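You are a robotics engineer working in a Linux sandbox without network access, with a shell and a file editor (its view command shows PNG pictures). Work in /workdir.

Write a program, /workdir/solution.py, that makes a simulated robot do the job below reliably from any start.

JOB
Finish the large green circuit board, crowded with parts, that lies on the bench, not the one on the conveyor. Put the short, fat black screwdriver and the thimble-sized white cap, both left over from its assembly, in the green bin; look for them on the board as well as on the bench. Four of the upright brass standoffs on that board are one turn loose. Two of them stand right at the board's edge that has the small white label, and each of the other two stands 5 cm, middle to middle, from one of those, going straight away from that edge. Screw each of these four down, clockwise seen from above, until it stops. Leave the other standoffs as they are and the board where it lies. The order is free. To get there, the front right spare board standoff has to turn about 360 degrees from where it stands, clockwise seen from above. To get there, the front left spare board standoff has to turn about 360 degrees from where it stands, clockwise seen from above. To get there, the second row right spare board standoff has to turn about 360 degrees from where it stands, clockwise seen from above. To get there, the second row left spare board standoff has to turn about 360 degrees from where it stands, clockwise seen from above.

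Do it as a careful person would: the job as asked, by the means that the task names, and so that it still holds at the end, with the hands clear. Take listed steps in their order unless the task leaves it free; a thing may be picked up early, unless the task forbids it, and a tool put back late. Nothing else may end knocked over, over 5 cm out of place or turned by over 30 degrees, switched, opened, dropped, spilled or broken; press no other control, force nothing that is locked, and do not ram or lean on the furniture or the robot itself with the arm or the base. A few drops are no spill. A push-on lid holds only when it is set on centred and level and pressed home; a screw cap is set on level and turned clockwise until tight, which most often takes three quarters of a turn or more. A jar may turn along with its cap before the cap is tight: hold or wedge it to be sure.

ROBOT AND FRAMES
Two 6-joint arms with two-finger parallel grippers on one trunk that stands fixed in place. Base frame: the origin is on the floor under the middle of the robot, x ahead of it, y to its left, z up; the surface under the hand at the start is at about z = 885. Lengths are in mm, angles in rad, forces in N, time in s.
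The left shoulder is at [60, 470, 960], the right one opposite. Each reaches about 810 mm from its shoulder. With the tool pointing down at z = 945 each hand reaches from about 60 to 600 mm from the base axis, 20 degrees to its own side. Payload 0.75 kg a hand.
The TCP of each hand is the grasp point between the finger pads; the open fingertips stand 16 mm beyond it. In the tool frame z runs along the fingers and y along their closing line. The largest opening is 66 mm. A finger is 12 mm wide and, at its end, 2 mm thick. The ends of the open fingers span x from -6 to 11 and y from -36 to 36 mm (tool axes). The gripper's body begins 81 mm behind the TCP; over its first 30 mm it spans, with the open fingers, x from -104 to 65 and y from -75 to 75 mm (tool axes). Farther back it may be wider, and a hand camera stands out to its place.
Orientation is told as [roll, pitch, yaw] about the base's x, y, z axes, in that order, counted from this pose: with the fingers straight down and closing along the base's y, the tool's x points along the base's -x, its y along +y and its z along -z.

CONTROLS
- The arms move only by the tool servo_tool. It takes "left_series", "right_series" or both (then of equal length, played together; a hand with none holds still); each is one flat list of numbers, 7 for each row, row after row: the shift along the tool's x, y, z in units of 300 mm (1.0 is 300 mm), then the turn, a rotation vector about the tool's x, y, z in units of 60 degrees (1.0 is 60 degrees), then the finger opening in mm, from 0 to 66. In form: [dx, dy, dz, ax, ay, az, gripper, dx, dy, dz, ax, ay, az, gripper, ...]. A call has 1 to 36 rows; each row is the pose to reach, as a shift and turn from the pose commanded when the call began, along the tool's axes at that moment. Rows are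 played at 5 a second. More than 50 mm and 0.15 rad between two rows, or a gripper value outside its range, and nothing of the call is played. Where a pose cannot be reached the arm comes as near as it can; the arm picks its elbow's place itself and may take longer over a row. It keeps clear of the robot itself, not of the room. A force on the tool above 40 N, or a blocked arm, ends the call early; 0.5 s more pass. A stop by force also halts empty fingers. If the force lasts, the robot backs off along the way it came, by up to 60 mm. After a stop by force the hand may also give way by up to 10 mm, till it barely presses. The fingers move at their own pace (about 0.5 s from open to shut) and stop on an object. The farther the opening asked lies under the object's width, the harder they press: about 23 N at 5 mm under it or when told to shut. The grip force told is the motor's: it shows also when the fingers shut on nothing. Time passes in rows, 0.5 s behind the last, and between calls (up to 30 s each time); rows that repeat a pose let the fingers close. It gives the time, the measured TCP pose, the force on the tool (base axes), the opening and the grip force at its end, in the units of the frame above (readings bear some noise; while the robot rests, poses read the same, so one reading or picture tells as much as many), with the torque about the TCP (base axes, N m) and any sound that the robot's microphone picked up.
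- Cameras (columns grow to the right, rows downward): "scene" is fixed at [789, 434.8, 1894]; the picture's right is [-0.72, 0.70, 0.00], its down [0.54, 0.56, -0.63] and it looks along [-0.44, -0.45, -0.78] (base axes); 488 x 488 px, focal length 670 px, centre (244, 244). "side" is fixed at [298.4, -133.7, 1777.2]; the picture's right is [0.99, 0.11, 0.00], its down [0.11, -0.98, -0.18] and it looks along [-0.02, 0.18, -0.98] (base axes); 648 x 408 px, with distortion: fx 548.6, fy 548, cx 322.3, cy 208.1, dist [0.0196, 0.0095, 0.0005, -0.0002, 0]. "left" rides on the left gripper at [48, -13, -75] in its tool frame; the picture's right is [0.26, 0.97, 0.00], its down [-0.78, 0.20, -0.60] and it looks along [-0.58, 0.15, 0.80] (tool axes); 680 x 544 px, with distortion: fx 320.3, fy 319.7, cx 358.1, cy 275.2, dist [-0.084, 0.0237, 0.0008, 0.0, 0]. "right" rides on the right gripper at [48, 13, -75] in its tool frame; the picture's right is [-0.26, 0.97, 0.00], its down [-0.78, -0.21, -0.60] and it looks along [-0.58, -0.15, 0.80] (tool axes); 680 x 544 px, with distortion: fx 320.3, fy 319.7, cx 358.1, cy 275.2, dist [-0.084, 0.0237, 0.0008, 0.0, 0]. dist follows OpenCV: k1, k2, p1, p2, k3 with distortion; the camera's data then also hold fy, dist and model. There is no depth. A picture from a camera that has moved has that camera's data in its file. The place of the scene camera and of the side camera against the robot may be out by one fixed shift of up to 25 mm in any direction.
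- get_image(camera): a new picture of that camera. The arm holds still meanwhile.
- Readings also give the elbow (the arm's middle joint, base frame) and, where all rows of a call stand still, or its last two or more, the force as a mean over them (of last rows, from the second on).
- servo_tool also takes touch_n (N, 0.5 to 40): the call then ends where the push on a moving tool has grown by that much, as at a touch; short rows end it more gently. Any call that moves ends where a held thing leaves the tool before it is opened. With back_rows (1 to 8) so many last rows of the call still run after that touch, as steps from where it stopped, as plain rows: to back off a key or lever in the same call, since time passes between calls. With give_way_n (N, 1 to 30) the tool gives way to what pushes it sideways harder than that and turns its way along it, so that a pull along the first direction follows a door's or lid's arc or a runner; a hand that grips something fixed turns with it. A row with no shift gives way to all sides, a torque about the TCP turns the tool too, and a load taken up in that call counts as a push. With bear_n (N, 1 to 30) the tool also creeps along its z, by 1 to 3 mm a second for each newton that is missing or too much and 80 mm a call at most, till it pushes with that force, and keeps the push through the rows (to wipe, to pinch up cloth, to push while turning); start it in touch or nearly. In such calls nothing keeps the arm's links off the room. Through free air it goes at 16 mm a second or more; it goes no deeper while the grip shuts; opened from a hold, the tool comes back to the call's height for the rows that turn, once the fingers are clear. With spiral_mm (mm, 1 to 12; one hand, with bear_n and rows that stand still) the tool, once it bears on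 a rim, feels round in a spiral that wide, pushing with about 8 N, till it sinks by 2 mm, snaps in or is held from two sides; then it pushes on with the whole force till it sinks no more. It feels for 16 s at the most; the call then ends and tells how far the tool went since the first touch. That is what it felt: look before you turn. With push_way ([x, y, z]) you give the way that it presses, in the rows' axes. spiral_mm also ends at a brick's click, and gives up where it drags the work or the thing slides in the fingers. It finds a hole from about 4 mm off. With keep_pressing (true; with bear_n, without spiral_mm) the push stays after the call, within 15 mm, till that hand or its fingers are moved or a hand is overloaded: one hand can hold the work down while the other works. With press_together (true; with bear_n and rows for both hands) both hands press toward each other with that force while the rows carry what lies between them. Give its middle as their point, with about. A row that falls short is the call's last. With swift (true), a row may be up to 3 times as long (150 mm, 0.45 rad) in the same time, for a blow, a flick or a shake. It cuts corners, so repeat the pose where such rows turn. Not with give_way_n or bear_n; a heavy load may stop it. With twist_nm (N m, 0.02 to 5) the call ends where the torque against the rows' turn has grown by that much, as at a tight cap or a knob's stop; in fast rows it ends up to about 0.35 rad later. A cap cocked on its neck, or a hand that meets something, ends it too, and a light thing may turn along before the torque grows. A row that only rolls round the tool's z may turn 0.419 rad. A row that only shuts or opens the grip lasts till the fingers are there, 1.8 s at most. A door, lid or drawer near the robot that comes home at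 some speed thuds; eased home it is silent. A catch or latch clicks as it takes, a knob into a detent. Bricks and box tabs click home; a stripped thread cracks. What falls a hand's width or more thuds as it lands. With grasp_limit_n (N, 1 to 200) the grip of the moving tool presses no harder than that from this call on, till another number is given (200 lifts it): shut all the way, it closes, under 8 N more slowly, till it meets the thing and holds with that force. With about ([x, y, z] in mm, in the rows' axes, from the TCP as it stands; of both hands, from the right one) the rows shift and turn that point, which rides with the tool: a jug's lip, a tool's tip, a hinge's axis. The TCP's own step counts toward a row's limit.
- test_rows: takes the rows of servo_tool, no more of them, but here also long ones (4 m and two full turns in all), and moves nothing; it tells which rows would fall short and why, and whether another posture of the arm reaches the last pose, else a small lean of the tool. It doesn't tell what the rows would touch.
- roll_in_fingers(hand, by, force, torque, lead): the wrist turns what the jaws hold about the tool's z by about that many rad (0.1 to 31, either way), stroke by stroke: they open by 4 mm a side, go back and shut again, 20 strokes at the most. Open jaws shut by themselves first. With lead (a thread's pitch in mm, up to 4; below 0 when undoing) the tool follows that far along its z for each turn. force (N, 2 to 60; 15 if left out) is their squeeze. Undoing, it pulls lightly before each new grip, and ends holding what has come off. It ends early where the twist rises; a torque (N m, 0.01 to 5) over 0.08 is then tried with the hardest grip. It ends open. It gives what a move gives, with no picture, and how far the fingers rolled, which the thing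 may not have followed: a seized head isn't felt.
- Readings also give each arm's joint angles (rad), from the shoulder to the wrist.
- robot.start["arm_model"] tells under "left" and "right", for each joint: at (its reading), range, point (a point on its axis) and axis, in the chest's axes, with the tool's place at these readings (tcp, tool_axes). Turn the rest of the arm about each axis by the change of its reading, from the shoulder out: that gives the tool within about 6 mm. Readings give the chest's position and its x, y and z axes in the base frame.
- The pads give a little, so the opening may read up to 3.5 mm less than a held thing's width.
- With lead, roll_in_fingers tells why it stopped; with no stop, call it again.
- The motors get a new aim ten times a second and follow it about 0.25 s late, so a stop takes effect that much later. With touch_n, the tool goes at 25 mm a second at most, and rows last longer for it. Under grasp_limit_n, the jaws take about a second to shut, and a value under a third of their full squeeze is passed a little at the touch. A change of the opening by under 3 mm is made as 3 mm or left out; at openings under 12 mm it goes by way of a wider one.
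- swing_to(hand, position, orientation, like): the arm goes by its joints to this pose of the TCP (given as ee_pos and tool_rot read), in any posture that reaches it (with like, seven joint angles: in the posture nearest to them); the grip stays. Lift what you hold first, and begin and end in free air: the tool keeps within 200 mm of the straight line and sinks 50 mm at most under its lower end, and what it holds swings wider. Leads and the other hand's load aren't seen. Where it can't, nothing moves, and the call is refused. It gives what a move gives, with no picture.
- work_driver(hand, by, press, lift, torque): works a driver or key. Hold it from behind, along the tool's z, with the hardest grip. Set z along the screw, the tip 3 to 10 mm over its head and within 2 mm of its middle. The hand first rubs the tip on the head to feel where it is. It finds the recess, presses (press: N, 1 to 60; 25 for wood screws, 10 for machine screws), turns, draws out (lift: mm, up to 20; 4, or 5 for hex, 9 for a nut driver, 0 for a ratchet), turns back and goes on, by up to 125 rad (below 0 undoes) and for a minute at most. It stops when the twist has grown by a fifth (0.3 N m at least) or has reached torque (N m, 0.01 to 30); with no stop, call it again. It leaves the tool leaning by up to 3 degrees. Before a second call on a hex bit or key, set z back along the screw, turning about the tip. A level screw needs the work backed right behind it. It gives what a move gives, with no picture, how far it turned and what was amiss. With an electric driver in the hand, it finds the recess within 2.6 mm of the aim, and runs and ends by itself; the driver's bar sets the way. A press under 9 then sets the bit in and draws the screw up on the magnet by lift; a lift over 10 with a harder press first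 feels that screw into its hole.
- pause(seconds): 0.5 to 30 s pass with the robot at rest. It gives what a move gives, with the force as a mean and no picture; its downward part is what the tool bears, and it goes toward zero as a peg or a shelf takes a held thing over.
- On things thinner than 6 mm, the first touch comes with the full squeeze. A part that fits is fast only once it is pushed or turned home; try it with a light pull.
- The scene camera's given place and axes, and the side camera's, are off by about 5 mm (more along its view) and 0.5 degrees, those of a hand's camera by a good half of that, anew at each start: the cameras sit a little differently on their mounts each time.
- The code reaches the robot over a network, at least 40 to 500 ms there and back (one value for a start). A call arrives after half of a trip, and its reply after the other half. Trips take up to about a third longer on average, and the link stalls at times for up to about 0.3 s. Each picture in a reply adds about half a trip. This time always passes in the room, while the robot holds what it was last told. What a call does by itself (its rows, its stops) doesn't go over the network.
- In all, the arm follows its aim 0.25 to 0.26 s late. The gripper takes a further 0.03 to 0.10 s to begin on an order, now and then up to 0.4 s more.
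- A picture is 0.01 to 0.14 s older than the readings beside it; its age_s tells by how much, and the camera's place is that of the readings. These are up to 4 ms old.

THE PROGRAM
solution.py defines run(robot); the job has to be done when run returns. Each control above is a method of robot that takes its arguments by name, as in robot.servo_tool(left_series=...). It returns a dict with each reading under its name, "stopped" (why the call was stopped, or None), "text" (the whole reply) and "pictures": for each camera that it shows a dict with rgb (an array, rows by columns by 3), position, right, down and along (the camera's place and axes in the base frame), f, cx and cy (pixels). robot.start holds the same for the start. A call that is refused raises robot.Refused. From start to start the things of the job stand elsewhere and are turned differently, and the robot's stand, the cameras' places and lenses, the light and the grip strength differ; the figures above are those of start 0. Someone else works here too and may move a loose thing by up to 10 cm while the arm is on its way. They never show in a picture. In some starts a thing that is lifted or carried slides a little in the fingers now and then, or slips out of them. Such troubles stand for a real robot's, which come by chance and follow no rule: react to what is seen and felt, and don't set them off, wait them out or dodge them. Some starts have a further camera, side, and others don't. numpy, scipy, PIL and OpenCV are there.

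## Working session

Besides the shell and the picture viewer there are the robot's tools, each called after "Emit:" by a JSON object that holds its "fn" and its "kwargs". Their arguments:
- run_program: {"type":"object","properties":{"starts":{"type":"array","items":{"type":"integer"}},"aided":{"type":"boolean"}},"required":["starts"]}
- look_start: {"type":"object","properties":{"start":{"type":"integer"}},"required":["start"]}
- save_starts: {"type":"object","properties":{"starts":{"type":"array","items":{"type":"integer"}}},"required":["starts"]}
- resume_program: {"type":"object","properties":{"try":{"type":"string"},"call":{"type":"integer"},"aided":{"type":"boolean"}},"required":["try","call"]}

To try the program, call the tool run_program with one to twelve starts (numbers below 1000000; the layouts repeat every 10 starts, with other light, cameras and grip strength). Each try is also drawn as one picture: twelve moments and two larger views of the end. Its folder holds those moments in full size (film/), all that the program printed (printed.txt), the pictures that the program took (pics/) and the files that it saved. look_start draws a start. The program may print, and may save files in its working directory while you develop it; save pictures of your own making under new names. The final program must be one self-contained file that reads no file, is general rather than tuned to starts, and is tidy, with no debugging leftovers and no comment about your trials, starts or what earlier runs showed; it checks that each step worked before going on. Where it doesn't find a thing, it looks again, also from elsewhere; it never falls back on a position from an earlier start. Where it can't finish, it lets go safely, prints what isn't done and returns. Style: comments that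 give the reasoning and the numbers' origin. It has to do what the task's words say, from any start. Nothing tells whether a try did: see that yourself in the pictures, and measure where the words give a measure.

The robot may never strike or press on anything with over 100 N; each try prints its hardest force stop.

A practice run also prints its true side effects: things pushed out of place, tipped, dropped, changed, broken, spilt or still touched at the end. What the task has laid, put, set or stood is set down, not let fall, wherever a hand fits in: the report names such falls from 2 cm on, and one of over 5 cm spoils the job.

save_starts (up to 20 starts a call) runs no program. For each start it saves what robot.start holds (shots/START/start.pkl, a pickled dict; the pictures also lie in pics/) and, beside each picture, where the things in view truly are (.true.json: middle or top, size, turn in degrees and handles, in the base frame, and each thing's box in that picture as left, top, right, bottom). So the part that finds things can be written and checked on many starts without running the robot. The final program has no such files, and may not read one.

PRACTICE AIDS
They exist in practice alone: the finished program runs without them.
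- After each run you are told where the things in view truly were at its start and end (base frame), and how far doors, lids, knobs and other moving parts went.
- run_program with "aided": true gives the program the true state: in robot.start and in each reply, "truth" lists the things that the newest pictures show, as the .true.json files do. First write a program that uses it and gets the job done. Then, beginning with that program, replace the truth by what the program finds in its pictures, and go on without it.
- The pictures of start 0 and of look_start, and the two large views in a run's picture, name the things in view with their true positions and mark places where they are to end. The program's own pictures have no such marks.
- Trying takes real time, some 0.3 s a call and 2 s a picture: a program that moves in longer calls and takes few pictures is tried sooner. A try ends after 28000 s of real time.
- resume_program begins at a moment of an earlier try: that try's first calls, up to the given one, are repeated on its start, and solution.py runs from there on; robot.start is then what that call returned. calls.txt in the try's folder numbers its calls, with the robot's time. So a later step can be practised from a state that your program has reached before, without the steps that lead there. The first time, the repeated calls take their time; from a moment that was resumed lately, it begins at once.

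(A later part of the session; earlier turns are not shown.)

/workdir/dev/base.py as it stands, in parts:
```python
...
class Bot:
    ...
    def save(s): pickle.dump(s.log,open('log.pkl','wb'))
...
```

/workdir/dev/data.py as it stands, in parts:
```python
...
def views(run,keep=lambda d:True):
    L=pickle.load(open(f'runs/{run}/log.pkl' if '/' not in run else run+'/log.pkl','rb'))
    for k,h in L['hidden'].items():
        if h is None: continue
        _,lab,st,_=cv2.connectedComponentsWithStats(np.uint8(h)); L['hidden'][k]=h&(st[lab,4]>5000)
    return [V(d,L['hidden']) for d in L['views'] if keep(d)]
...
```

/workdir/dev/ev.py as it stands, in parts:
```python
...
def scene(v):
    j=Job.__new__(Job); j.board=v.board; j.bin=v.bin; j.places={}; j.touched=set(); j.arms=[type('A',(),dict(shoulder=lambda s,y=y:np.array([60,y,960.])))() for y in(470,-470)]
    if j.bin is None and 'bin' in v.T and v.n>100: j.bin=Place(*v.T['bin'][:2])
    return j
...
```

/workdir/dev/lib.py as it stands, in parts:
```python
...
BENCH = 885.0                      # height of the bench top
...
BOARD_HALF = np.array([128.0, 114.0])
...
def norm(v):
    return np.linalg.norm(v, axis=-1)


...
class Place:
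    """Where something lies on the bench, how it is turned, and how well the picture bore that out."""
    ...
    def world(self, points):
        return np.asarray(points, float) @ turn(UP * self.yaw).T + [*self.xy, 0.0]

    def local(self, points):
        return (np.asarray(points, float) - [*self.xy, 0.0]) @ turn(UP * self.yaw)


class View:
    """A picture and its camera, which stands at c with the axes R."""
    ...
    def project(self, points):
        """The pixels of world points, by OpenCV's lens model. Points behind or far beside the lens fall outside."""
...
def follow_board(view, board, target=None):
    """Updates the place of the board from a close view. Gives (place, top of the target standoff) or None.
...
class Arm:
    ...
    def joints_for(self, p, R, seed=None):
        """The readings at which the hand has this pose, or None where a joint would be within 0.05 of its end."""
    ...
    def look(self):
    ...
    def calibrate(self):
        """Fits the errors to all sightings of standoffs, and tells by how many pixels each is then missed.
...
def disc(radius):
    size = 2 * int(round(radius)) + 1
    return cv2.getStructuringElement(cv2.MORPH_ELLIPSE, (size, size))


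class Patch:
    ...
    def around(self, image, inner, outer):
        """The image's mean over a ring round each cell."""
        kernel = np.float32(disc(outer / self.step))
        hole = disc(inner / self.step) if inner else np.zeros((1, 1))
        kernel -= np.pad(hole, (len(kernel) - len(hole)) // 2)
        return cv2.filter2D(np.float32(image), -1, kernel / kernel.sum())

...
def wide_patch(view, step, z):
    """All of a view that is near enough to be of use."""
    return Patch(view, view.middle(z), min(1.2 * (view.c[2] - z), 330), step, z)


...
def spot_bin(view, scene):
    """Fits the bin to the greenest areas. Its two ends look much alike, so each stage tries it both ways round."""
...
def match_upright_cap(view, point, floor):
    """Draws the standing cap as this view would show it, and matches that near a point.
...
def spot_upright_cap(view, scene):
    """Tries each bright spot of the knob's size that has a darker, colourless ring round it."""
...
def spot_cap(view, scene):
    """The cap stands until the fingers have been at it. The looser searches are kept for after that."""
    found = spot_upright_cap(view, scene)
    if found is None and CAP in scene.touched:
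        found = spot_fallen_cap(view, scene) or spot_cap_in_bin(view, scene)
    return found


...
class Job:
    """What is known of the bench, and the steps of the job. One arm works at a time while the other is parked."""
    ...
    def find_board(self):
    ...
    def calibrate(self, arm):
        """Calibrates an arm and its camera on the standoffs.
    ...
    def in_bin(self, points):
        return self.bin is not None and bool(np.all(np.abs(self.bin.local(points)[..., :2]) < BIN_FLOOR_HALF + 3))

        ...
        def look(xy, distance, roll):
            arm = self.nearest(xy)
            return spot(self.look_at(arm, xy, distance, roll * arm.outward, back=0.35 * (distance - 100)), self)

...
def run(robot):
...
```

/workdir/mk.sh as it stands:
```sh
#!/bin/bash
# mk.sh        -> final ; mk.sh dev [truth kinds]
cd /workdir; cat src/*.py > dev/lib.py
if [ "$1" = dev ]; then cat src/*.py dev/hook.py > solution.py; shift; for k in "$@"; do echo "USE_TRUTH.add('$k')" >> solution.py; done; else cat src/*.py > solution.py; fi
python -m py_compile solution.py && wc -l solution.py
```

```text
truly, at the end (base frame, mm): stubby screwdriver middle [429.0, -239.0, 904.0], turned -63.0 degrees; green pass bin top [423.0, -225.0, 888.0], turned 119.0 degrees; front right spare board standoff middle [308.0, -7.0, 902.0], turned to 1440.0 degrees (shut 0.0, open 1440.0); front left spare board standoff middle [312.0, 147.0, 902.0], turned to 1440.0 degrees (shut 0.0, open 1440.0); second row right spare board standoff middle [361.0, -6.0, 902.0], turned to 1440.0 degrees (shut 0.0, open 1440.0); second row left spare board standoff middle [362.0, 152.0, 902.0], turned to 1440.0 degrees (shut 0.0, open 1440.0); white dust cap middle [399.0, -181.0, 897.0], turned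 -8.0 degrees; left edge near spare board standoff middle [404.0, 208.0, 902.0], turned to 1440.0 degrees (shut 0.0, open 1440.0); green pass bin middle [422.0, -224.0, 907.0], turned 119.0 degrees; left edge far spare board standoff middle [445.0, 208.0, 902.0], turned to 1440.0 degrees (shut 0.0, open 1440.0); third row left spare board standoff middle [412.0, 150.0, 902.0], turned to 1440.0 degrees (shut 0.0, open 1440.0); second row middle spare board standoff middle [338.0, 64.0, 902.0], turned to 1440.0 degrees (shut 0.0, open 1440.0); spare circuit board middle [427.0, 100.0, 902.0], turned -90.0 degrees; third row right spare board standoff middle [415.0, 64.0, 902.0], turned to 1440.0 degrees (shut 0.0, open 1440.0); rear left spare board standoff middle [527.0, 143.0, 902.0], turned to 1440.0 degrees (shut 0.0, open 1440.0); amber standoff driver middle [623.0, 380.0, 913.0], turned -180.0 degrees
truly, parts that move: front right spare board standoff turns from 0 (shut) to 1440 (open) degrees: 1080 at the start, 1080 to 1440 on the way, 1440 at the end; front left spare board standoff turns from 0 (shut) to 1440 (open) degrees: 1080 at the start, 1080 to 1440 on the way, 1440 at the end; second row right spare board standoff turns from 0 (shut) to 1440 (open) degrees: 1080 at the start, 1080 to 1440 on the way, 1440 at the end; second row left spare board standoff turns from 0 (shut) to 1440 (open) degrees: 1080 at the start, 1079.9 to 1440 on the way, 1440 at the end; second row middle spare board standoff turns from 0 (shut) to 1440 (open) degrees: 1440 at the start, 1440 to 1440 on the way, 1440 at the end; third row left spare board standoff turns from 0 (shut) to 1440 (open) degrees: 1440 at the start, 1440 to 1440 on the way, 1440 at the end; third row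 right spare board standoff turns from 0 (shut) to 1440 (open) degrees: 1440 at the start, 1440 to 1440 on the way, 1440 at the end; left edge near spare board standoff turns from 0 (shut) to 1440 (open) degrees: 1440 at the start, 1440 to 1440 on the way, 1440 at the end
Trying again to put the screwdriver in the bin, as the left arm was stopped in row 6 (left hand): the held thing left the tool; the commanded pose is now the measured one.
All four standoffs are screwed down; the screwdriver and the cap are in the bin.

start 108: the program ran to its end; ended at 528 s after 316 calls; force stops 0; side effects: none; picture: runs/021_start108/film.png
truly, at the start (base frame, mm): stubby screwdriver middle [460.0, 20.0, 903.0], turned -90.0 degrees; green pass bin top [331.0, -285.0, 888.0], turned -87.0 degrees; front right spare board standoff middle [311.0, -58.0, 903.0], turned to 1080.0 degrees (shut 0.0, open 1440.0); front left spare board standoff middle [314.0, 97.0, 903.0], turned to 1080.0 degrees (shut 0.0, open 1440.0); second row right spare board standoff middle [364.0, -56.0, 903.0], turned to 1080.0 degrees (shut 0.0, open 1440.0); second row left spare board standoff middle [364.0, 102.0, 903.0], turned to 1080.0 degrees (shut 0.0, open 1440.0); white dust cap middle [520.0, -214.0, 894.0], turned 2.0 degrees; second row middle spare board standoff middle [341.0, 14.0, 902.0], turned to 1440.0 degrees (shut 0.0, open 1440.0); green pass bin middle [331.0, -286.0, 907.0], turned -87.0 degrees; third row left spare board standoff middle [414.0, 100.0, 902.0], turned to 1440.0 degrees (shut 0.0, open 1440.0); third row right spare board standoff middle [418.0, 14.0, 902.0], turned to 1440.0 degrees (shut 0.0, open 1440.0); left edge near spare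 board standoff middle [406.0, 158.0, 902.0], turned to 1440.0 degrees (shut 0.0, open 1440.0); spare circuit board middle [430.0, 50.0, 902.0], turned -90.0 degrees; left edge far spare board standoff middle [447.0, 158.0, 902.0], turned to 1440.0 degrees (shut 0.0, open 1440.0); rear left spare board standoff middle [529.0, 93.0, 902.0], turned to 1440.0 degrees (shut 0.0, open 1440.0); rear right spare board standoff middle [532.0, -58.0, 902.0], turned to 1440.0 degrees (shut 0.0, open 1440.0)
truly, at the end (base frame, mm): stubby screwdriver middle [329.0, -276.0, 904.0], turned -98.0 degrees; green pass bin top [331.0, -285.0, 888.0], turned -87.0 degrees; front right spare board standoff middle [309.0, -53.0, 902.0], turned to 1440.0 degrees (shut 0.0, open 1440.0); front left spare board standoff middle [314.0, 101.0, 902.0], turned to 1440.0 degrees (shut 0.0, open 1440.0); second row right spare board standoff middle [362.0, -52.0, 902.0], turned to 1440.0 degrees (shut 0.0, open 1440.0); second row left spare board standoff middle [364.0, 106.0, 902.0], turned to 1440.0 degrees (shut 0.0, open 1440.0); white dust cap middle [356.0, -314.0, 897.0], turned -20.0 degrees; green pass bin middle [331.0, -286.0, 907.0], turned -87.0 degrees; left edge near spare board standoff middle [407.0, 161.0, 902.0], turned to 1440.0 degrees (shut 0.0, open 1440.0); left edge far spare board standoff middle [448.0, 161.0, 902.0], turned to 1440.0 degrees (shut 0.0, open 1440.0); third row left spare board standoff middle [415.0, 103.0, 902.0], turned to 1440.0 degrees (shut 0.0, open 1440.0); second row middle spare board standoff middle [340.0, 18.0, 902.0], turned to 1440.0 degrees (shut 0.0, open 1440.0); spare circuit board middle [430.0, 53.0, 902.0], turned -91.0 degrees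; rear left spare board standoff middle [529.0, 95.0, 902.0], turned to 1440.0 degrees (shut 0.0, open 1440.0); third row right spare board standoff middle [417.0, 17.0, 902.0], turned to 1440.0 degrees (shut 0.0, open 1440.0); rear right spare board standoff middle [530.0, -56.0, 902.0], turned to 1440.0 degrees (shut 0.0, open 1440.0)
truly, parts that move: front right spare board standoff turns from 0 (shut) to 1440 (open) degrees: 1080 at the start, 1080 to 1440 on the way, 1440 at the end; front left spare board standoff turns from 0 (shut) to 1440 (open) degrees: 1080 at the start, 1080 to 1440 on the way, 1440 at the end; second row right spare board standoff turns from 0 (shut) to 1440 (open) degrees: 1080 at the start, 1080 to 1440 on the way, 1440 at the end; second row left spare board standoff turns from 0 (shut) to 1440 (open) degrees: 1080 at the start, 1080 to 1440 on the way, 1440 at the end; second row middle spare board standoff turns from 0 (shut) to 1440 (open) degrees: 1440 at the start, 1440 to 1440 on the way, 1440 at the end; third row left spare board standoff turns from 0 (shut) to 1440 (open) degrees: 1440 at the start, 1440 to 1440 on the way, 1440 at the end; third row right spare board standoff turns from 0 (shut) to 1440 (open) degrees: 1440 at the start, 1440 to 1440 on the way, 1440 at the end; left edge near spare board standoff turns from 0 (shut) to 1440 (open) degrees: 1440 at the start, 1440 to 1440 on the way, 1440 at the end
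All four standoffs are screwed down; the screwdriver and the cap are in the bin.

start 109: the program ran to its end; ended at 702 s after 363 calls; force stops 0; side effects: none; picture: runs/021_start109/film.png
truly, at the start (base frame, mm): stubby screwdriver middle [410.0, 20.0, 903.0], turned -90.0 degrees; green pass bin top [397.0, -197.0, 888.0], turned 7.0 degrees; front right spare board standoff middle [261.0, -58.0, 903.0], turned to 1080.0 degrees (shut 0.0, open 1440.0); front left spare board standoff middle [264.0, 97.0, 903.0], turned to 1080.0 degrees (shut 0.0, open 1440.0); second row right spare board standoff middle [314.0, -56.0, 903.0], turned to 1080.0 degrees (shut 0.0, open 1440.0); second row left spare board standoff middle [314.0, 102.0, 903.0], turned to 1080.0 degrees (shut 0.0, open 1440.0); white dust cap middle [438.0, -88.0, 894.0], turned -103.0 degrees; second row middle spare board standoff middle [291.0, 14.0, 902.0], turned to 1440.0 degrees (shut 0.0, open 1440.0); third row left spare board standoff middle [364.0, 100.0, 902.0], turned to 1440.0 degrees (shut 0.0, open 1440.0); left edge near spare board standoff middle [356.0, 158.0, 902.0], turned to 1440.0 degrees (shut 0.0, open 1440.0); third row right spare board standoff middle [368.0, 14.0, 902.0], turned to 1440.0 degrees (shut 0.0, open 1440.0); spare circuit board middle [380.0, 50.0, 902.0], turned -90.0 degrees; left edge far spare board standoff middle [397.0, 158.0, 902.0], turned to 1440.0 degrees (shut 0.0, open 1440.0); green pass bin middle [398.0, -197.0, 907.0], turned 7.0 degrees; rear left spare board standoff middle [479.0, 93.0, 902.0], turned to 1440.0 degrees (shut 0.0, open 1440.0); rear right spare board standoff middle [482.0, -58.0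, 902.0], turned to 1440.0 degrees (shut 0.0, open 1440.0)
truly, at the end (base frame, mm): stubby screwdriver middle [386.0, -199.0, 904.0], turned 9.0 degrees; green pass bin top [397.0, -197.0, 888.0], turned 7.0 degrees; front right spare board standoff middle [259.0, -55.0, 902.0], turned to 1440.0 degrees (shut 0.0, open 1440.0); front left spare board standoff middle [264.0, 100.0, 902.0], turned to 1440.0 degrees (shut 0.0, open 1440.0); second row right spare board standoff middle [312.0, -54.0, 902.0], turned to 1440.0 degrees (shut 0.0, open 1440.0); second row left spare board standoff middle [314.0, 104.0, 902.0], turned to 1440.0 degrees (shut 0.0, open 1440.0); white dust cap middle [429.0, -216.0, 897.0], turned 109.0 degrees; green pass bin middle [398.0, -197.0, 907.0], turned 7.0 degrees; left edge near spare board standoff middle [356.0, 160.0, 902.0], turned to 1440.0 degrees (shut 0.0, open 1440.0); left edge far spare board standoff middle [397.0, 160.0, 902.0], turned to 1440.0 degrees (shut 0.0, open 1440.0); third row left spare board standoff middle [364.0, 102.0, 902.0], turned to 1440.0 degrees (shut 0.0, open 1440.0); amber standoff driver middle [573.0, 330.0, 913.0], turned -180.0 degrees; spare circuit board middle [379.0, 52.0, 902.0], turned -90.0 degrees; rear left spare board standoff middle [479.0, 94.0, 902.0], turned to 1440.0 degrees (shut 0.0, open 1440.0); second row middle spare board standoff middle [290.0, 17.0, 902.0], turned to 1440.0 degrees (shut 0.0, open 1440.0); third row right spare board standoff middle [367.0, 16.0, 902.0], turned to 1440.0 degrees (shut 0.0, open 1440.0)
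truly, parts that move: front right spare board standoff turns from 0 (shut) to 1440 (open) degrees: 1080 at the start, 1080 to 1440 on the way, 1440 at the end; front left spare board standoff turns from 0 (shut) to 1440 (open) degrees: 1080 at the start, 1080 to 1440 on the way, 1440 at the end; second row right spare board standoff turns from 0 (shut) to 1440 (open) degrees: 1080 at the start, 1080 to 1440 on the way, 1440 at the end; second row left spare board standoff turns from 0 (shut) to 1440 (open) degrees: 1080 at the start, 1079.8 to 1440 on the way, 1440 at the end; second row middle spare board standoff turns from 0 (shut) to 1440 (open) degrees: 1440 at the start, 1440 to 1440 on the way, 1440 at the end; third row left spare board standoff turns from 0 (shut) to 1440 (open) degrees: 1440 at the start, 1440 to 1440 on the way, 1440 at the end; left edge near spare board standoff turns from 0 (shut) to 1440 (open) degrees: 1440 at the start, 1440 to 1440 on the way, 1440 at the end; third row right spare board standoff turns from 0 (shut) to 1440 (open) degrees: 1440 at the start, 1440 to 1440 on the way, 1440 at the end
Trying again to put the cap in the bin, as the fingers missed the cap.
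All four standoffs are screwed down; the screwdriver and the cap are in the bin.
```

View /workdir/runs/021_start100/film.png

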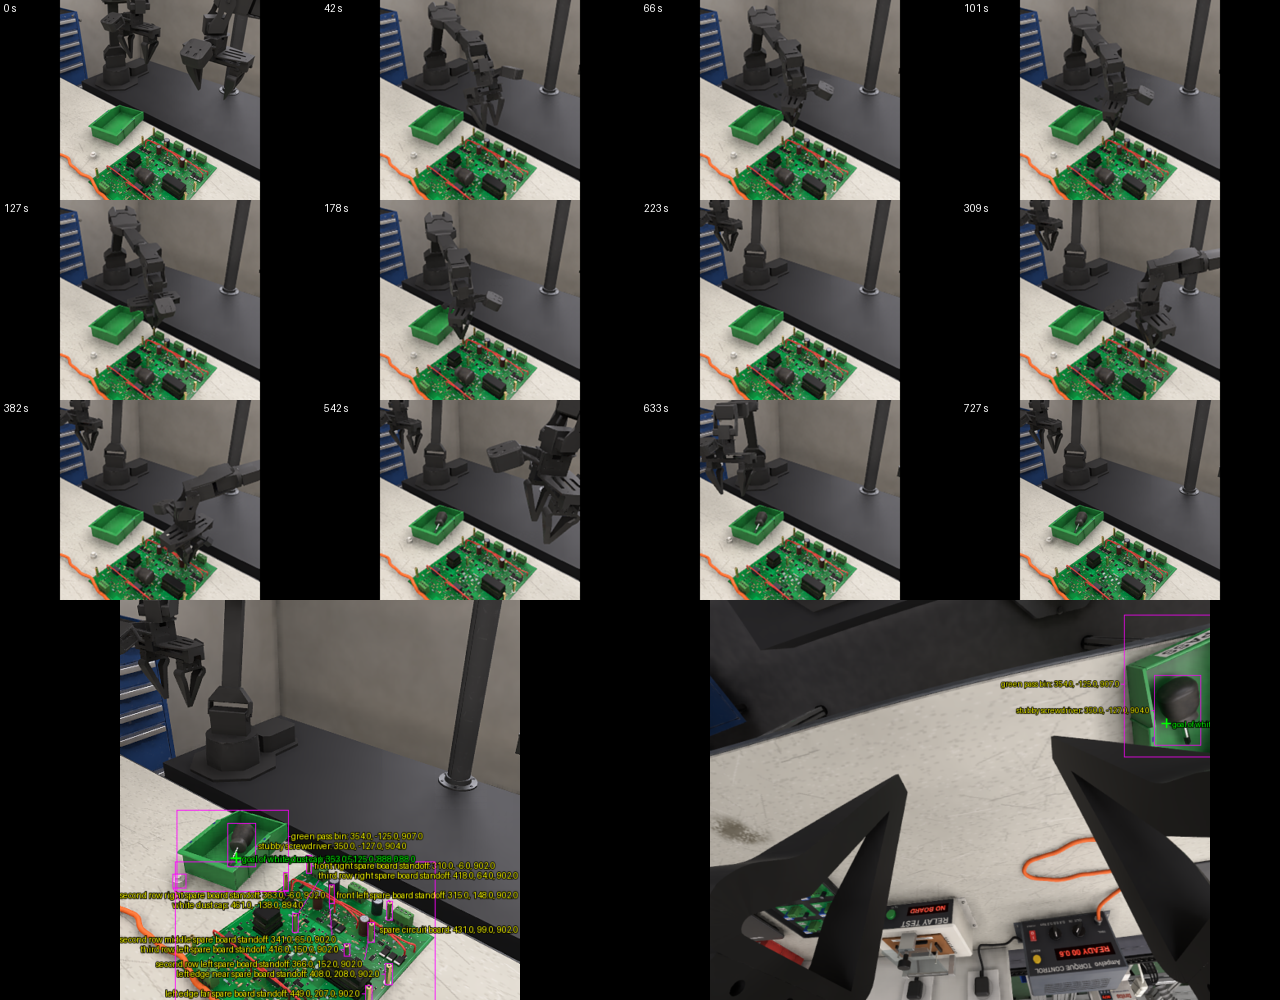

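```bash
cd /workdir; ls runs/021_start100; ls runs/021_start100/pics | grep png | tr '\n' ' '; cat runs/021_start100/pics/$(ls runs/021_start100/pics | grep json | tail -1); cat dev/data.py
```

```text
calls.txt
film
film.png
pics
printed.txt
solution.py
000_left.png 000_right.png 000_scene.png 000_side.png 005_left.png 007_left.png 010_left.png 013_left.png 015_left.png 019_right.png 022_right.png 025_right.png 028_right.png 030_right.png 045_right.png 053_right.png 097_right.png 103_right.png 115_right.png 123_right.png 157_right.png 163_right.png 176_left.png 181_left.png 218_left.png 223_left.png 236_left.png 244_left.png 277_left.png 283_left.png 289_right.png 291_right.png 296_left.png 300_right.png 311_right.png 323_right.png 325_right.png 327_right.png 329_right.png 333_right.png 337_left.png 340_right.png 342_right.png 344_right.png 347_right.png 349_right.png 351_right.png 353_right.png 355_right.png 357_right.png 359_right.png 362_left.png 364_left.png 366_left.png 369_left.png 371_left.png 374_right.png 376_right.png 378_right.png 380_right.png 382_right.png 385_left.png 387_left.png 390_left.png 392_left.png 394_left.png 396_left.png 399_right.png 401_right.png 403_right.png 405_right.png 408_right.png 410_right.png 412_right.png 414_right.png 417_left.png 419_left.png 421_left.png 423_left.png 425_left.png 428_right.png 430_right.png 433_right.png 435_right.png 437_right.png 439_right.png 442_left.png 444_left.png 446_left.png 448_left.png 450_left.png 454_left.png 457_right.png 459_right.png 461_right.png 463_right.png 466_right.png 471_left.png 475_right.png 477_right.png 480_right.png {"position": [418.6, -142.9, 1036.6], "right": [-0.045, 0.9989, 0.0145], "down": [0.822, 0.0288, 0.5687], "along": [0.5676, 0.0375, -0.8224], "f": 320.3, "cx": 358.1, "cy":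 275.2, "fy": 319.7, "dist": [-0.084, 0.0237, 0.0008, 0.0, 0], "model": "radial", "age_s": 0.038}import pickle,glob,json,numpy as np
def frames(pattern='runs/004_start*'):
    for d in sorted(glob.glob(pattern)):
        for tag,cam,rep in pickle.load(open(d+'/log.pkl','rb')):
            if tag=='start' or cam not in('left','right'): continue
            yield d.split('start')[-1],tag,cam,rep['pictures'][cam],rep['state'],tmap(rep['truth'])
def tmap(tr): return {t['name'].replace(' spare board standoff',''):t for t in tr if 'centre' in t}
def starts(r=range(20)):
    for s in r:
        d=pickle.load(open(f'shots/{s}/start.pkl','rb')); th=[]
        for f in glob.glob(f'shots/{s}/pics/*.true.json'): th+=json.load(open(f))['things']
        for cam in ('left','right'): yield str(s),'start',cam,d['pictures'][cam],d,tmap(th)
BOARD_AT={0:(430,100),1:(380,150),2:(430,100),3:(380,50),4:(430,150),5:(380,150),6:(380,100),7:(430,100),8:(430,50),9:(380,50)}
import lib,cv2
class V(lib.View):
    def __init__(s,d,hidden):
        lib.View.__init__(s,d['pic']); s.__dict__.update({k:v for k,v in d.items() if k!='pic'})
        class A: pass
        s.arm=A(); s.arm.hidden=hidden[d['side']]; s.arm.side=d['side']
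        s.board=d['board'] and lib.Place(*d['board']); s.bin=d['bin'] and lib.Place(*d['bin'])
def views(run,keep=lambda d:True):
    L=pickle.load(open(f'runs/{run}/log.pkl' if '/' not in run else run+'/log.pkl','rb'))
    for k,h in L['hidden'].items():
        if h is None: continue
        _,lab,st,_=cv2.connectedComponentsWithStats(np.uint8(h)); L['hidden'][k]=h&(st[lab,4]>5000)
    return [V(d,L['hidden']) for d in L['views'] if keep(d)]
RUNS=['009_start0','010_start1','011_start2','011_start3','010_start4','010_start5','011_start6','011_start7','011_start8','011_start9']
```

```bash
cd /workdir && python - <<'E'
from PIL import Image,ImageDraw
names=['327','329','333','340','342','344','349','353','459','461','463','480']
W=Image.new('RGB',(4*400,3*320))
for i,n in enumerate(names):
    im=Image.open(f'runs/021_start100/pics/{n}_right.png').resize((400,320)); ImageDraw.Draw(im).text((4,4),n,fill='red'); W.paste(im,(i%4*400,i//4*320))
W.save('dev/m100.png')
E
cp solution.py dev/final_021.py; ./mk.sh dev
```

```text
1657 solution.py
```

View /workdir/dev/m100.png

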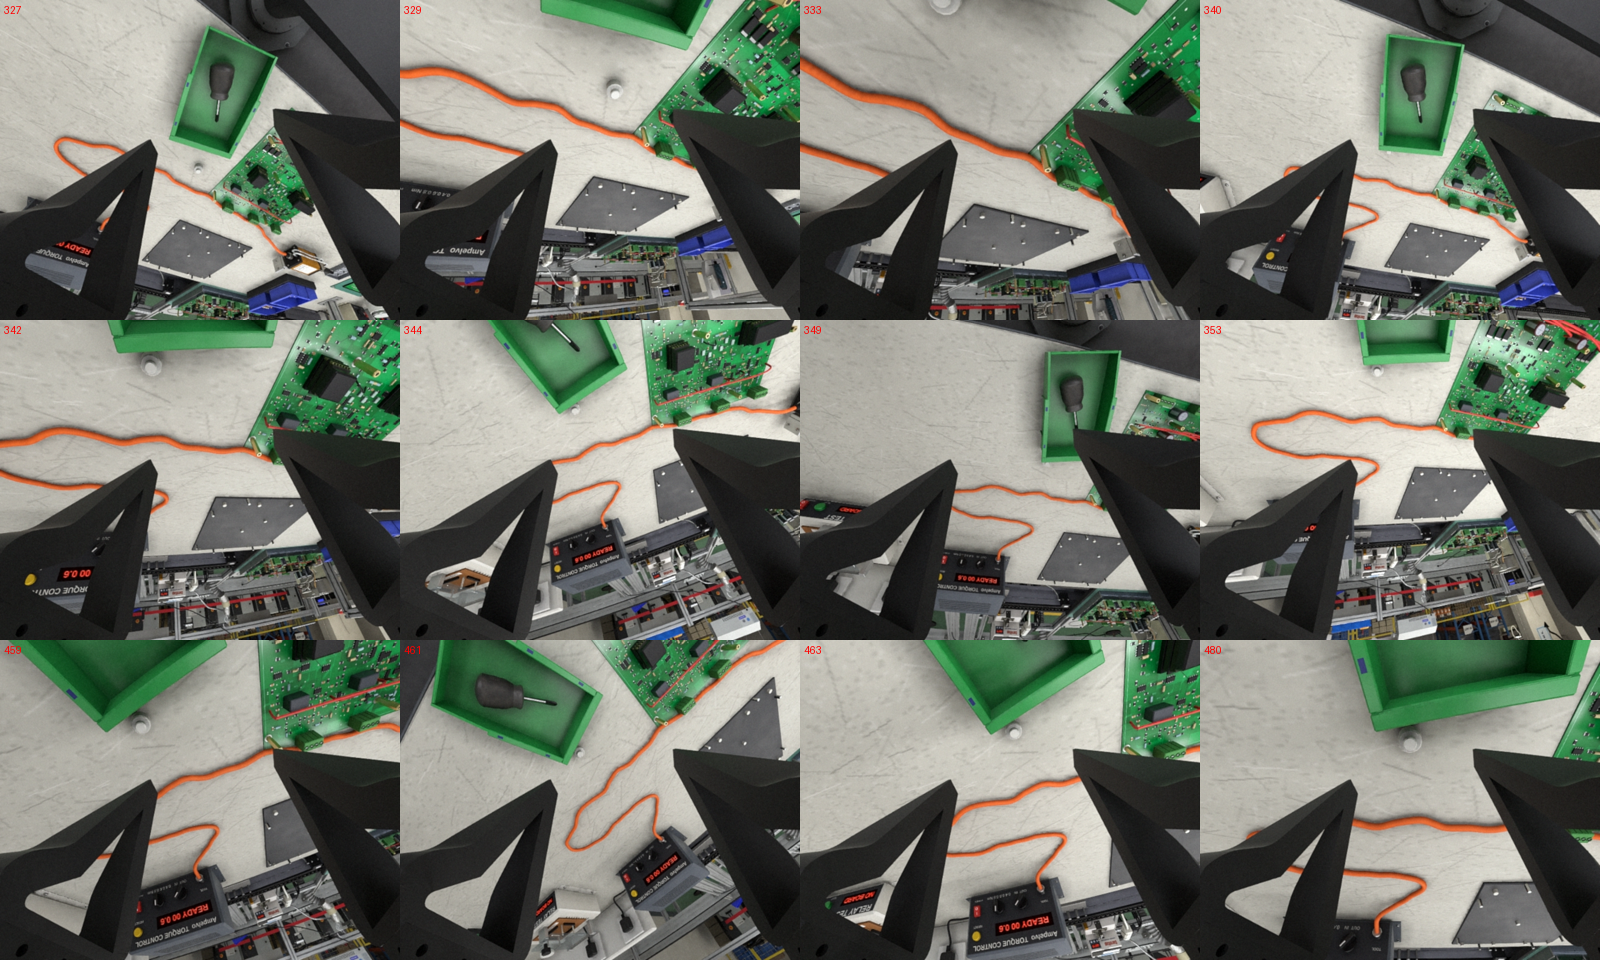

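Emit:
{"fn": "run_program", "kwargs": {"starts": [100], "aided": true}}

```text
start 100: the program ran to its end; ended at 537 s after 326 calls; force stops 0; side effects: none; picture: runs/022_start100/film.png
truly, at the start (base frame, mm): stubby screwdriver middle [460.0, 70.0, 903.0], turned -90.0 degrees; green pass bin top [353.0, -125.0, 888.0], turned 13.0 degrees; front right spare board standoff middle [311.0, -8.0, 903.0], turned to 1080.0 degrees (shut 0.0, open 1440.0); front left spare board standoff middle [314.0, 147.0, 903.0], turned to 1080.0 degrees (shut 0.0, open 1440.0); second row right spare board standoff middle [364.0, -6.0, 903.0], turned to 1080.0 degrees (shut 0.0, open 1440.0); second row left spare board standoff middle [364.0, 152.0, 903.0], turned to 1080.0 degrees (shut 0.0, open 1440.0); white dust cap middle [493.0, -75.0, 894.0], turned 72.0 degrees; green pass bin middle [354.0, -125.0, 907.0], turned 13.0 degrees; left edge near spare board standoff middle [406.0, 208.0, 902.0], turned to 1440.0 degrees (shut 0.0, open 1440.0); third row left spare board standoff middle [414.0, 150.0, 902.0], turned to 1440.0 degrees (shut 0.0, open 1440.0); second row middle spare board standoff middle [341.0, 64.0, 902.0], turned to 1440.0 degrees (shut 0.0, open 1440.0); left edge far spare board standoff middle [447.0, 208.0, 902.0], turned to 1440.0 degrees (shut 0.0, open 1440.0); spare circuit board middle [430.0, 100.0, 902.0], turned -90.0 degrees; third row right spare board standoff middle [418.0, 64.0, 902.0], turned to 1440.0 degrees (shut 0.0, open 1440.0); rear left spare board standoff middle [529.0, 143.0, 902.0], turned to 1440.0 degrees (shut 0.0, open 1440.0); rear right spare board standoff middle [532.0, -8.0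, 902.0], turned to 1440.0 degrees (shut 0.0, open 1440.0)
truly, at the end (base frame, mm): stubby screwdriver middle [349.0, -128.0, 904.0], turned 3.0 degrees; green pass bin top [353.0, -125.0, 888.0], turned 13.0 degrees; front right spare board standoff middle [309.0, -5.0, 902.0], turned to 1440.0 degrees (shut 0.0, open 1440.0); front left spare board standoff middle [314.0, 149.0, 902.0], turned to 1440.0 degrees (shut 0.0, open 1440.0); second row right spare board standoff middle [362.0, -4.0, 902.0], turned to 1440.0 degrees (shut 0.0, open 1440.0); second row left spare board standoff middle [364.0, 154.0, 902.0], turned to 1440.0 degrees (shut 0.0, open 1440.0); white dust cap middle [386.0, -107.0, 897.0], turned 98.0 degrees; left edge near spare board standoff middle [407.0, 209.0, 902.0], turned to 1440.0 degrees (shut 0.0, open 1440.0); left edge far spare board standoff middle [448.0, 208.0, 902.0], turned to 1440.0 degrees (shut 0.0, open 1440.0); third row left spare board standoff middle [414.0, 151.0, 902.0], turned to 1440.0 degrees (shut 0.0, open 1440.0); green pass bin middle [354.0, -125.0, 907.0], turned 13.0 degrees; second row middle spare board standoff middle [340.0, 66.0, 902.0], turned to 1440.0 degrees (shut 0.0, open 1440.0); spare circuit board middle [429.0, 101.0, 902.0], turned -91.0 degrees; third row right spare board standoff middle [417.0, 65.0, 902.0], turned to 1440.0 degrees (shut 0.0, open 1440.0); rear left spare board standoff middle [529.0, 143.0, 902.0], turned to 1440.0 degrees (shut 0.0, open 1440.0); amber standoff driver middle [623.0, 380.0, 913.0], turned 180.0 degrees
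truly, parts that move: front right spare board standoff turns from 0 (shut) to 1440 (open) degrees: 1080 at the start, 1080 to 1440 on the way, 1440 at the end; front left spare board standoff turns from 0 (shut) to 1440 (open) degrees: 1080 at the start, 1080 to 1440 on the way, 1440 at the end; second row right spare board standoff turns from 0 (shut) to 1440 (open) degrees: 1080 at the start, 1080 to 1440 on the way, 1440 at the end; second row left spare board standoff turns from 0 (shut) to 1440 (open) degrees: 1080 at the start, 1079.8 to 1440 on the way, 1440 at the end; left edge near spare board standoff turns from 0 (shut) to 1440 (open) degrees: 1440 at the start, 1440 to 1440 on the way, 1440 at the end; third row left spare board standoff turns from 0 (shut) to 1440 (open) degrees: 1440 at the start, 1440 to 1440 on the way, 1440 at the end; second row middle spare board standoff turns from 0 (shut) to 1440 (open) degrees: 1440 at the start, 1440 to 1440 on the way, 1440 at the end; left edge far spare board standoff turns from 0 (shut) to 1440 (open) degrees: 1440 at the start, 1440 to 1440 on the way, 1440 at the end
cal 30; cal 35; front right 1440.0 -1 -1; second row right 1440.0 0 -2; front left 1440.0 -5 -9; second row left 1440.0 -0 -3;    mv driver 338 -130 969 t 22;
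   scr right w34 b4 p43 -> [ 311 -120] p21 t22   mv driver 349 -128 904 t 0;   mv st cap 385 -104 951 t 3;
   cap right w17 b4 p12 -> [379 -97] p9 t3   mv st cap 386 -107 897 t 0;All four standoffs are screwed down; the screwdriver and the cap are in the bin.
cpu 43
```

Emit:
{"fn": "save_starts", "kwargs": {"starts": [100,106,107,109]}}

```text
shots/100: start.pkl, pics/000_scene.true.json, pics/000_right.true.json, pics/000_left.true.json, pics/000_side.true.json
shots/106: start.pkl, pics/000_scene.true.json, pics/000_right.true.json, pics/000_left.true.json, pics/000_side.true.json
shots/107: start.pkl, pics/000_scene.true.json, pics/000_right.true.json, pics/000_left.true.json, pics/000_side.true.json
shots/109: start.pkl, pics/000_scene.true.json, pics/000_right.true.json, pics/000_left.true.json, pics/000_side.true.json
```

```bash
cd /workdir && cat > dev/replay.py <<'E'
"""calibrated views of an unaided run, from its saved pictures"""
import sys,glob,json,pickle,os,numpy as np
sys.path.insert(0,'dev')
import lib
from PIL import Image
class Fake:
    class Refused(Exception): pass
    def __init__(s,start): s.start=start; s.next=None
    def get_image(s,camera): return dict(pictures={camera:s.next})
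def load(run):
    n=run.split('start')[-1]
    robot=Fake(pickle.load(open(f'shots/{n}/start.pkl','rb'))); job=lib.Job(robot)
    pics=[]
    for f in sorted(glob.glob(f'runs/{run}/pics/*.png')):
        k,cam=os.path.basename(f)[:-4].split('_')
        if k=='000': continue
        p=json.load(open(f[:-4]+'.json')); p['rgb']=np.array(Image.open(f).convert('RGB')); pics.append((int(k),cam,p))
    it=iter(pics); out={}
    def nxt(*a,**kw):
        k,cam,p=next(it); arm=job.arms[cam=='right']; robot.next=p
        R=lib.View(p).R@arm.mount_R.T; q=arm.joints_for(np.array(p['position'])-R@arm.mount_c+arm.errors[6:9],R)
        if q is not None: arm.q=q
        v=arm.look(); v.k=k; v.pic=p; out[k]=v; job.views.append(v); return v
    job.look_at=nxt
    job.find_board()
    for arm in job.arms: job.calibrate(arm)
    try:
        while True: nxt()
    except StopIteration: pass
    return job,out
E
cat > dev/y1.py <<'E'
from replay import *
from lib import *
job,V=load('021_start100')
for k in (283,277): print(k,follow_board(V[k],job.board)[0].xy, job.board.xy)
job.board=follow_board(V[283],job.board)[0]
job.bin=spot_bin(V[340],job); print('bin',job.bin.xy,np.degrees(job.bin.yaw))
B=Place([431,99],np.radians(-1)); T=job.board.world(B.local([461,-138,BENCH])); print(T)
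for k,v in V.items():
    if k<333: continue
    px=v.project(T+[0,0,18])
    if not(0<px[0]<680 and 0<px[1]<544) or v.arm.hidden[int(px[1]),int(px[0])]: continue
    patch=wide_patch(v,1.0,BENCH+19)
    pale = patch.grey & (patch.white > 0.4) & patch.seen
    top = np.maximum(patch.around(patch.white, 0, 3), 0.1)
    ring = patch.around(patch.white * pale, 5, 8) / np.maximum(patch.around(pale, 5, 8), 0.01)
    near=norm(patch.points[...,:2]-T[:2])<6
    if not near.any(): print(k,'outside'); continue
    c=np.unravel_index(np.where(near,1-ring/top,-9).argmax(),near.shape); P=patch.points[c]
    m=match_upright_cap(v,P,BENCH); f=spot_cap(v,job)
    print(k,v.arm.side[0],'h%.0f'%(v.c[2]-BENCH),'d%.0f'%norm(v.c[:2]-T[:2]),'top %.2f contrast %.2f pale %.2f seen %d'%(top[c],(1-ring/top)[c],patch.around(pale,0,7)[c],patch.seen[c]),'match %.2f'%m.score,np.round(m.xy-T[:2]),'found',f and (np.round(f.xy-T[:2]),round(f.score,2)))
E
python dev/y1.py
```

```text
283 [428.81619293 105.54755834] [429.47897547 106.17217409]
277 [428.67645629 105.60886807] [429.47897547 106.17217409]
bin [ 344.37229056 -116.54918538] 12.000000000000002
[ 451.80740197 -132.23470405  885.        ]
337 l h278 d348 top 1.04 contrast 0.16 pale 1.00 seen 1 match 0.53 [-2. -2.] found None
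340 r h302 d190 top 1.11 contrast 0.14 pale 0.82 seen 1 match -1.74 [5. 4.] found None
342 r h190 d63 top 1.03 contrast 0.24 pale 0.96 seen 1 match 0.50 [2. 0.] found None
344 r h292 d125 top 1.14 contrast 0.23 pale 1.00 seen 1 match 0.27 [5. 3.] found None
347 r h201 d78 top 1.06 contrast 0.24 pale 0.99 seen 1 match 0.50 [ 2. -0.] found None
349 r h325 d198 top 1.12 contrast 0.10 pale 0.94 seen 1 match -1.16 [5. 4.] found None
351 r h309 d204 top 1.08 contrast 0.13 pale 0.81 seen 1 match -1.79 [5. 4.] found None
353 r h289 d111 top 1.13 contrast 0.25 pale 1.00 seen 1 match 0.32 [5. 3.] found None
355 r h316 d153 top 1.21 contrast 0.26 pale 1.00 seen 1 match 0.70 [ 2. -0.] found (array([ 2., -0.]), 0.7)
357 r h207 d70 top 1.10 contrast 0.24 pale 0.99 seen 1 match 0.51 [2. 0.] found None
359 r h325 d289 top 1.25 contrast 0.26 pale 0.96 seen 1 match 0.39 [ 2. -0.] found None
362 l h323 d417 top 0.99 contrast 0.14 pale 1.00 seen 1 match 0.48 [-0. -2.] found None
364 l h303 d352 top 1.14 contrast 0.15 pale 1.00 seen 1 match 0.09 [4. 5.] found None
374 r h263 d167 top 1.21 contrast 0.14 pale 0.80 seen 1 match -1.71 [4. 3.] found None
376 r h260 d198 top 1.07 contrast 0.10 pale 0.83 seen 1 match -1.71 [5. 4.] found None
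378 r h250 d83 top 1.11 contrast 0.26 pale 1.00 seen 1 match 0.57 [ 2. -0.] found None
390 l h245 d271 top 1.07 contrast 0.22 pale 1.00 seen 1 match 0.47 [1. 0.] found None
396 l h279 d312 top 0.97 contrast 0.28 pale 0.46 seen 0 match 0.25 [0. 0.] found None
399 r h304 d156 top 1.05 contrast 0.17 pale 0.98 seen 1 match -0.45 [5. 4.] found None
401 r h187 d45 top 1.06 contrast 0.25 pale 0.98 seen 1 match 0.48 [1. 1.] found None
403 r h281 d117 top 1.14 contrast 0.24 pale 0.99 seen 1 match 0.17 [4. 4.] found None
405 r h323 d200 top 1.11 contrast 0.17 pale 0.94 seen 1 match -0.48 [ 5. -4.] found None
408 r h307 d178 top 1.06 contrast 0.13 pale 0.88 seen 1 match -1.30 [5. 4.] found None
410 r h288 d103 top 1.16 contrast 0.25 pale 0.99 seen 1 match 0.53 [ 3. -1.] found None
412 r h313 d182 top 1.11 contrast 0.35 pale 0.64 seen 1 match 0.40 [ 1. -1.] found None
419 l h306 d342 top 1.04 contrast 0.13 pale 0.97 seen 1 match -0.56 [5. 4.] found None
421 l h294 d307 top 1.07 contrast 0.20 pale 1.00 seen 1 match 0.55 [ 1. -1.] found None
428 r h263 d195 top 1.14 contrast 0.09 pale 0.76 seen 1 match -1.69 [ 6. -5.] found None
433 r h241 d84 top 1.10 contrast 0.23 pale 0.98 seen 1 match 0.50 [3. 0.] found None
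435 r h258 d129 top 1.25 contrast 0.27 pale 0.99 seen 1 match 0.65 [ 1. -1.] found (array([ 1., -1.]), 0.65)
437 r h206 d75 top 1.03 contrast 0.27 pale 0.97 seen 1 match 0.51 [ 2. -1.] found None
444 l h261 d264 top 1.06 contrast 0.13 pale 0.94 seen 1 match -0.86 [5. 4.] found None
454 l h274 d366 top 1.09 contrast 0.11 pale 1.00 seen 1 match 0.56 [-3. -2.] found None
457 r h302 d191 top 1.16 contrast 0.15 pale 0.78 seen 1 match -1.68 [4. 3.] found None
459 r h193 d74 top 1.09 contrast 0.25 pale 0.98 seen 1 match 0.49 [2. 0.] found None
461 r h297 d130 top 1.17 contrast 0.25 pale 1.00 seen 1 match 0.43 [4. 3.] found None
463 r h209 d69 top 1.17 contrast 0.27 pale 1.00 seen 1 match 0.60 [1. 0.] found (array([1., 0.]), 0.6)
466 r h148 d46 top 1.00 contrast 0.25 pale 0.96 seen 1 match 0.42 [2. 2.] found None
471 l h279 d287 top 1.07 contrast 0.19 pale 0.99 seen 1 match 0.37 [ 3. -1.] found None
475 r h300 d134 top 1.08 contrast 0.24 pale 1.00 seen 1 match 0.31 [ 4. -2.] found None
477 r h207 d73 top 1.06 contrast 0.29 pale 1.00 seen 1 match 0.67 [ 2. -1.] found (array([ 2., -1.]), 0.67)
480 r h148 d45 top 1.00 contrast 0.24 pale 0.96 seen 1 match 0.43 [3. 3.] found None
```

```bash
cd /workdir && cat > dev/y2.py <<'E'
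from replay import *
from lib import *
job,V=load('021_start100')
T=np.array([453.5,-132.3,BENCH])
got=[]
_md=lib.match_drawing
def md(patch,drawing,shape,top,margin):
    r=_md(patch,drawing,shape,top,margin)
    d=cv2.GaussianBlur(drawing,(0,0),1.5); c=np.int32(np.round((r.xy-patch.points[0,0,:2])/.5))-40
    w=patch.white[c[0]:c[0]+81,c[1]:c[1]+81]; col=patch.colour[c[0]:c[0]+81,c[1]:c[1]+81]
    near=cv2.dilate(shape,disc(margin))>0; core=cv2.erode(shape,disc(2))>0
    print('like %.2f misfit %.3f'%(np.corrcoef(w[near],d[near])[0,1],((w/top-d)[core]**2).mean()))
    got.append(np.vstack([col/top,np.dstack([d]*3)])); return r
lib.match_drawing=md
for k in (342,347,378,401,459,463,466,480,355): print(k,end=' '); match_upright_cap(V[k],T+[0,0,19],BENCH)
print('open',end=' '); f=spot_cap(V[329],job); got=got[:9]; match_upright_cap(V[329],np.append(f.xy,BENCH+19),BENCH)
im=np.uint8(np.clip(np.hstack(got)*230,0,255)); Image.fromarray(im).resize((im.shape[1]*2,im.shape[0]*2),0).save('dev/m.png')
E
python dev/y2.py | grep -v '^like'; ls dev/*.py | tr '\n' ' '; ls runs/*/log.pkl | wc -l
```

```text
342 like 0.74 misfit 0.026
347 like 0.72 misfit 0.022
378 like 0.74 misfit 0.018
401 like 0.66 misfit 0.020
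459 like 0.73 misfit 0.024
463 like 0.78 misfit 0.018
466 like 0.68 misfit 0.027
480 like 0.62 misfit 0.019
355 like 0.86 misfit 0.016
open like 0.94 misfit 0.005
dev/base.py dev/common.py dev/data.py dev/e1.py dev/e2.py dev/e3.py dev/e4.py dev/e5.py dev/e6.py dev/e7.py dev/ev.py dev/exp1.py dev/final_021.py dev/hook.py dev/lib.py dev/mont.py dev/oldlib.py dev/peek.py dev/plot.py dev/replay.py dev/t1.py dev/t10.py dev/t11.py dev/t12.py dev/t13.py dev/t14.py dev/t15.py dev/t16.py dev/t17.py dev/t18.py dev/t2.py dev/t3.py dev/t4.py dev/t5.py dev/t6.py dev/t7.py dev/t8.py dev/t9.py dev/tab.py dev/u1.py dev/u10.py dev/u11.py dev/u12.py dev/u2.py dev/u3.py dev/u4.py dev/u5.py dev/u6.py dev/u7.py dev/u8.py dev/u9.py dev/vis.py dev/w1.py dev/w10.py dev/w11.py dev/w12.py dev/w13.py dev/w14.py dev/w15.py dev/w16.py dev/w17.py dev/w2.py dev/w3.py dev/w4.py dev/w5.py dev/w6.py dev/w7.py dev/w8.py dev/w9.py dev/x1.py dev/x10.py dev/x11.py dev/x12.py dev/x13.py dev/x14.py dev/x15.py dev/x2.py dev/x3.py dev/x4.py dev/x5.py dev/x6.py dev/x7.py dev/x8.py dev/x9.py dev/y1.py dev/y2.py 55
```

View /workdir/dev/m.png

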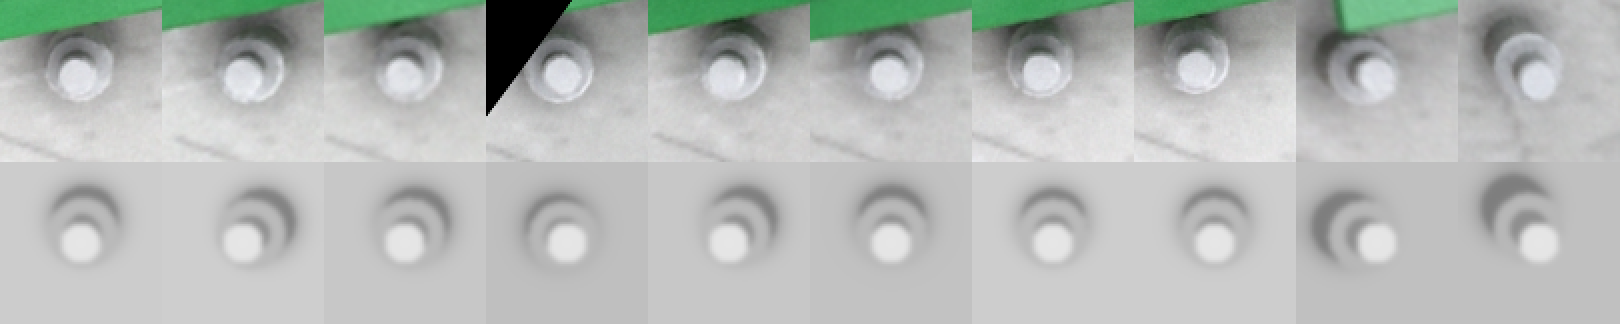

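```bash
cd /workdir && cat > dev/y3.py <<'E'
# collect cap candidates with crops
import sys; sys.path.insert(0,'dev')
from replay import *
from lib import *
import data
out=[]; cur={}
_md=lib.match_drawing
def md(patch,drawing,shape,top,margin):
    r=_md(patch,drawing,shape,top,margin)
    out.append(dict(cur,colour=np.float16(patch.colour),seen=patch.seen,drawing=np.float16(drawing),shape=shape,top=top,xy0=patch.points[48,48,:2].copy(),old=r.score,oldxy=r.xy)); return r
lib.match_drawing=md
class S(lib.Job):
    def __init__(s,v): s.board=v.board; s.bin=v.bin; s.places={}; s.touched=set()
    def reachable(s,p): return np.min([norm(p[...,:2]-[60,y]) for y in(470,-470)],0)<740
def do(run,k,v,scene,T,z,tilt):
    cur.update(run=run,k=k,T=T,z=z,tilt=tilt,h=v.c[2]-BENCH,c=v.c.copy(),why=getattr(v,'why',['?'])[-2:]); n=len(out)
    spot_upright_cap(v,scene)
    for o in out[n:]:
        o['board']=bool(np.all(np.abs(scene.board.local(np.append(o['xy0'],0))[:2])<BOARD_HALF)); o['inbin']=scene.in_bin(np.append(o['xy0'],0))
    keep=[o for o in out[n:] if o['old']>-0.6 or norm(o['xy0']-T)<9]; out[n:]=keep
job,V=load('021_start100'); job.board=follow_board(V[283],job.board)[0]; job.bin=spot_bin(V[340],job)
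for k,v in V.items():
    if k>=333: do('hard',k,v,job,np.array([453.5,-132.3]),894,0)
for f in sorted(glob.glob('runs/*/log.pkl')):
    run=f.split('/')[1]
    if int(run[:3])<9: continue
    for v in data.views(run,lambda d:'sight_standoff' not in d['why'] and 'cap' in d['T'] and d['board'] and d['grip']>60):
        if v.arm.hidden is None: continue
        T=v.T['cap']; do(run,v.n,v,S(v),T[0],T[2],T[3])
pickle.dump(out,open('/tmp/capc.pkl','wb')); print(len(out))
E
time python dev/y3.py 2>&1 | tail -5; ls -la /tmp/capc.pkl; free -g | head -2
```

```text
12604
-rw-r--r-- 1 agent agent 1082701494 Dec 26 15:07 /tmp/capc.pkl
               total        used        free      shared  buff/cache   available
Mem:               3           0           2           0           1           3
real	6m12.221s
user	6m7.279s
sys	0m5.331s
```

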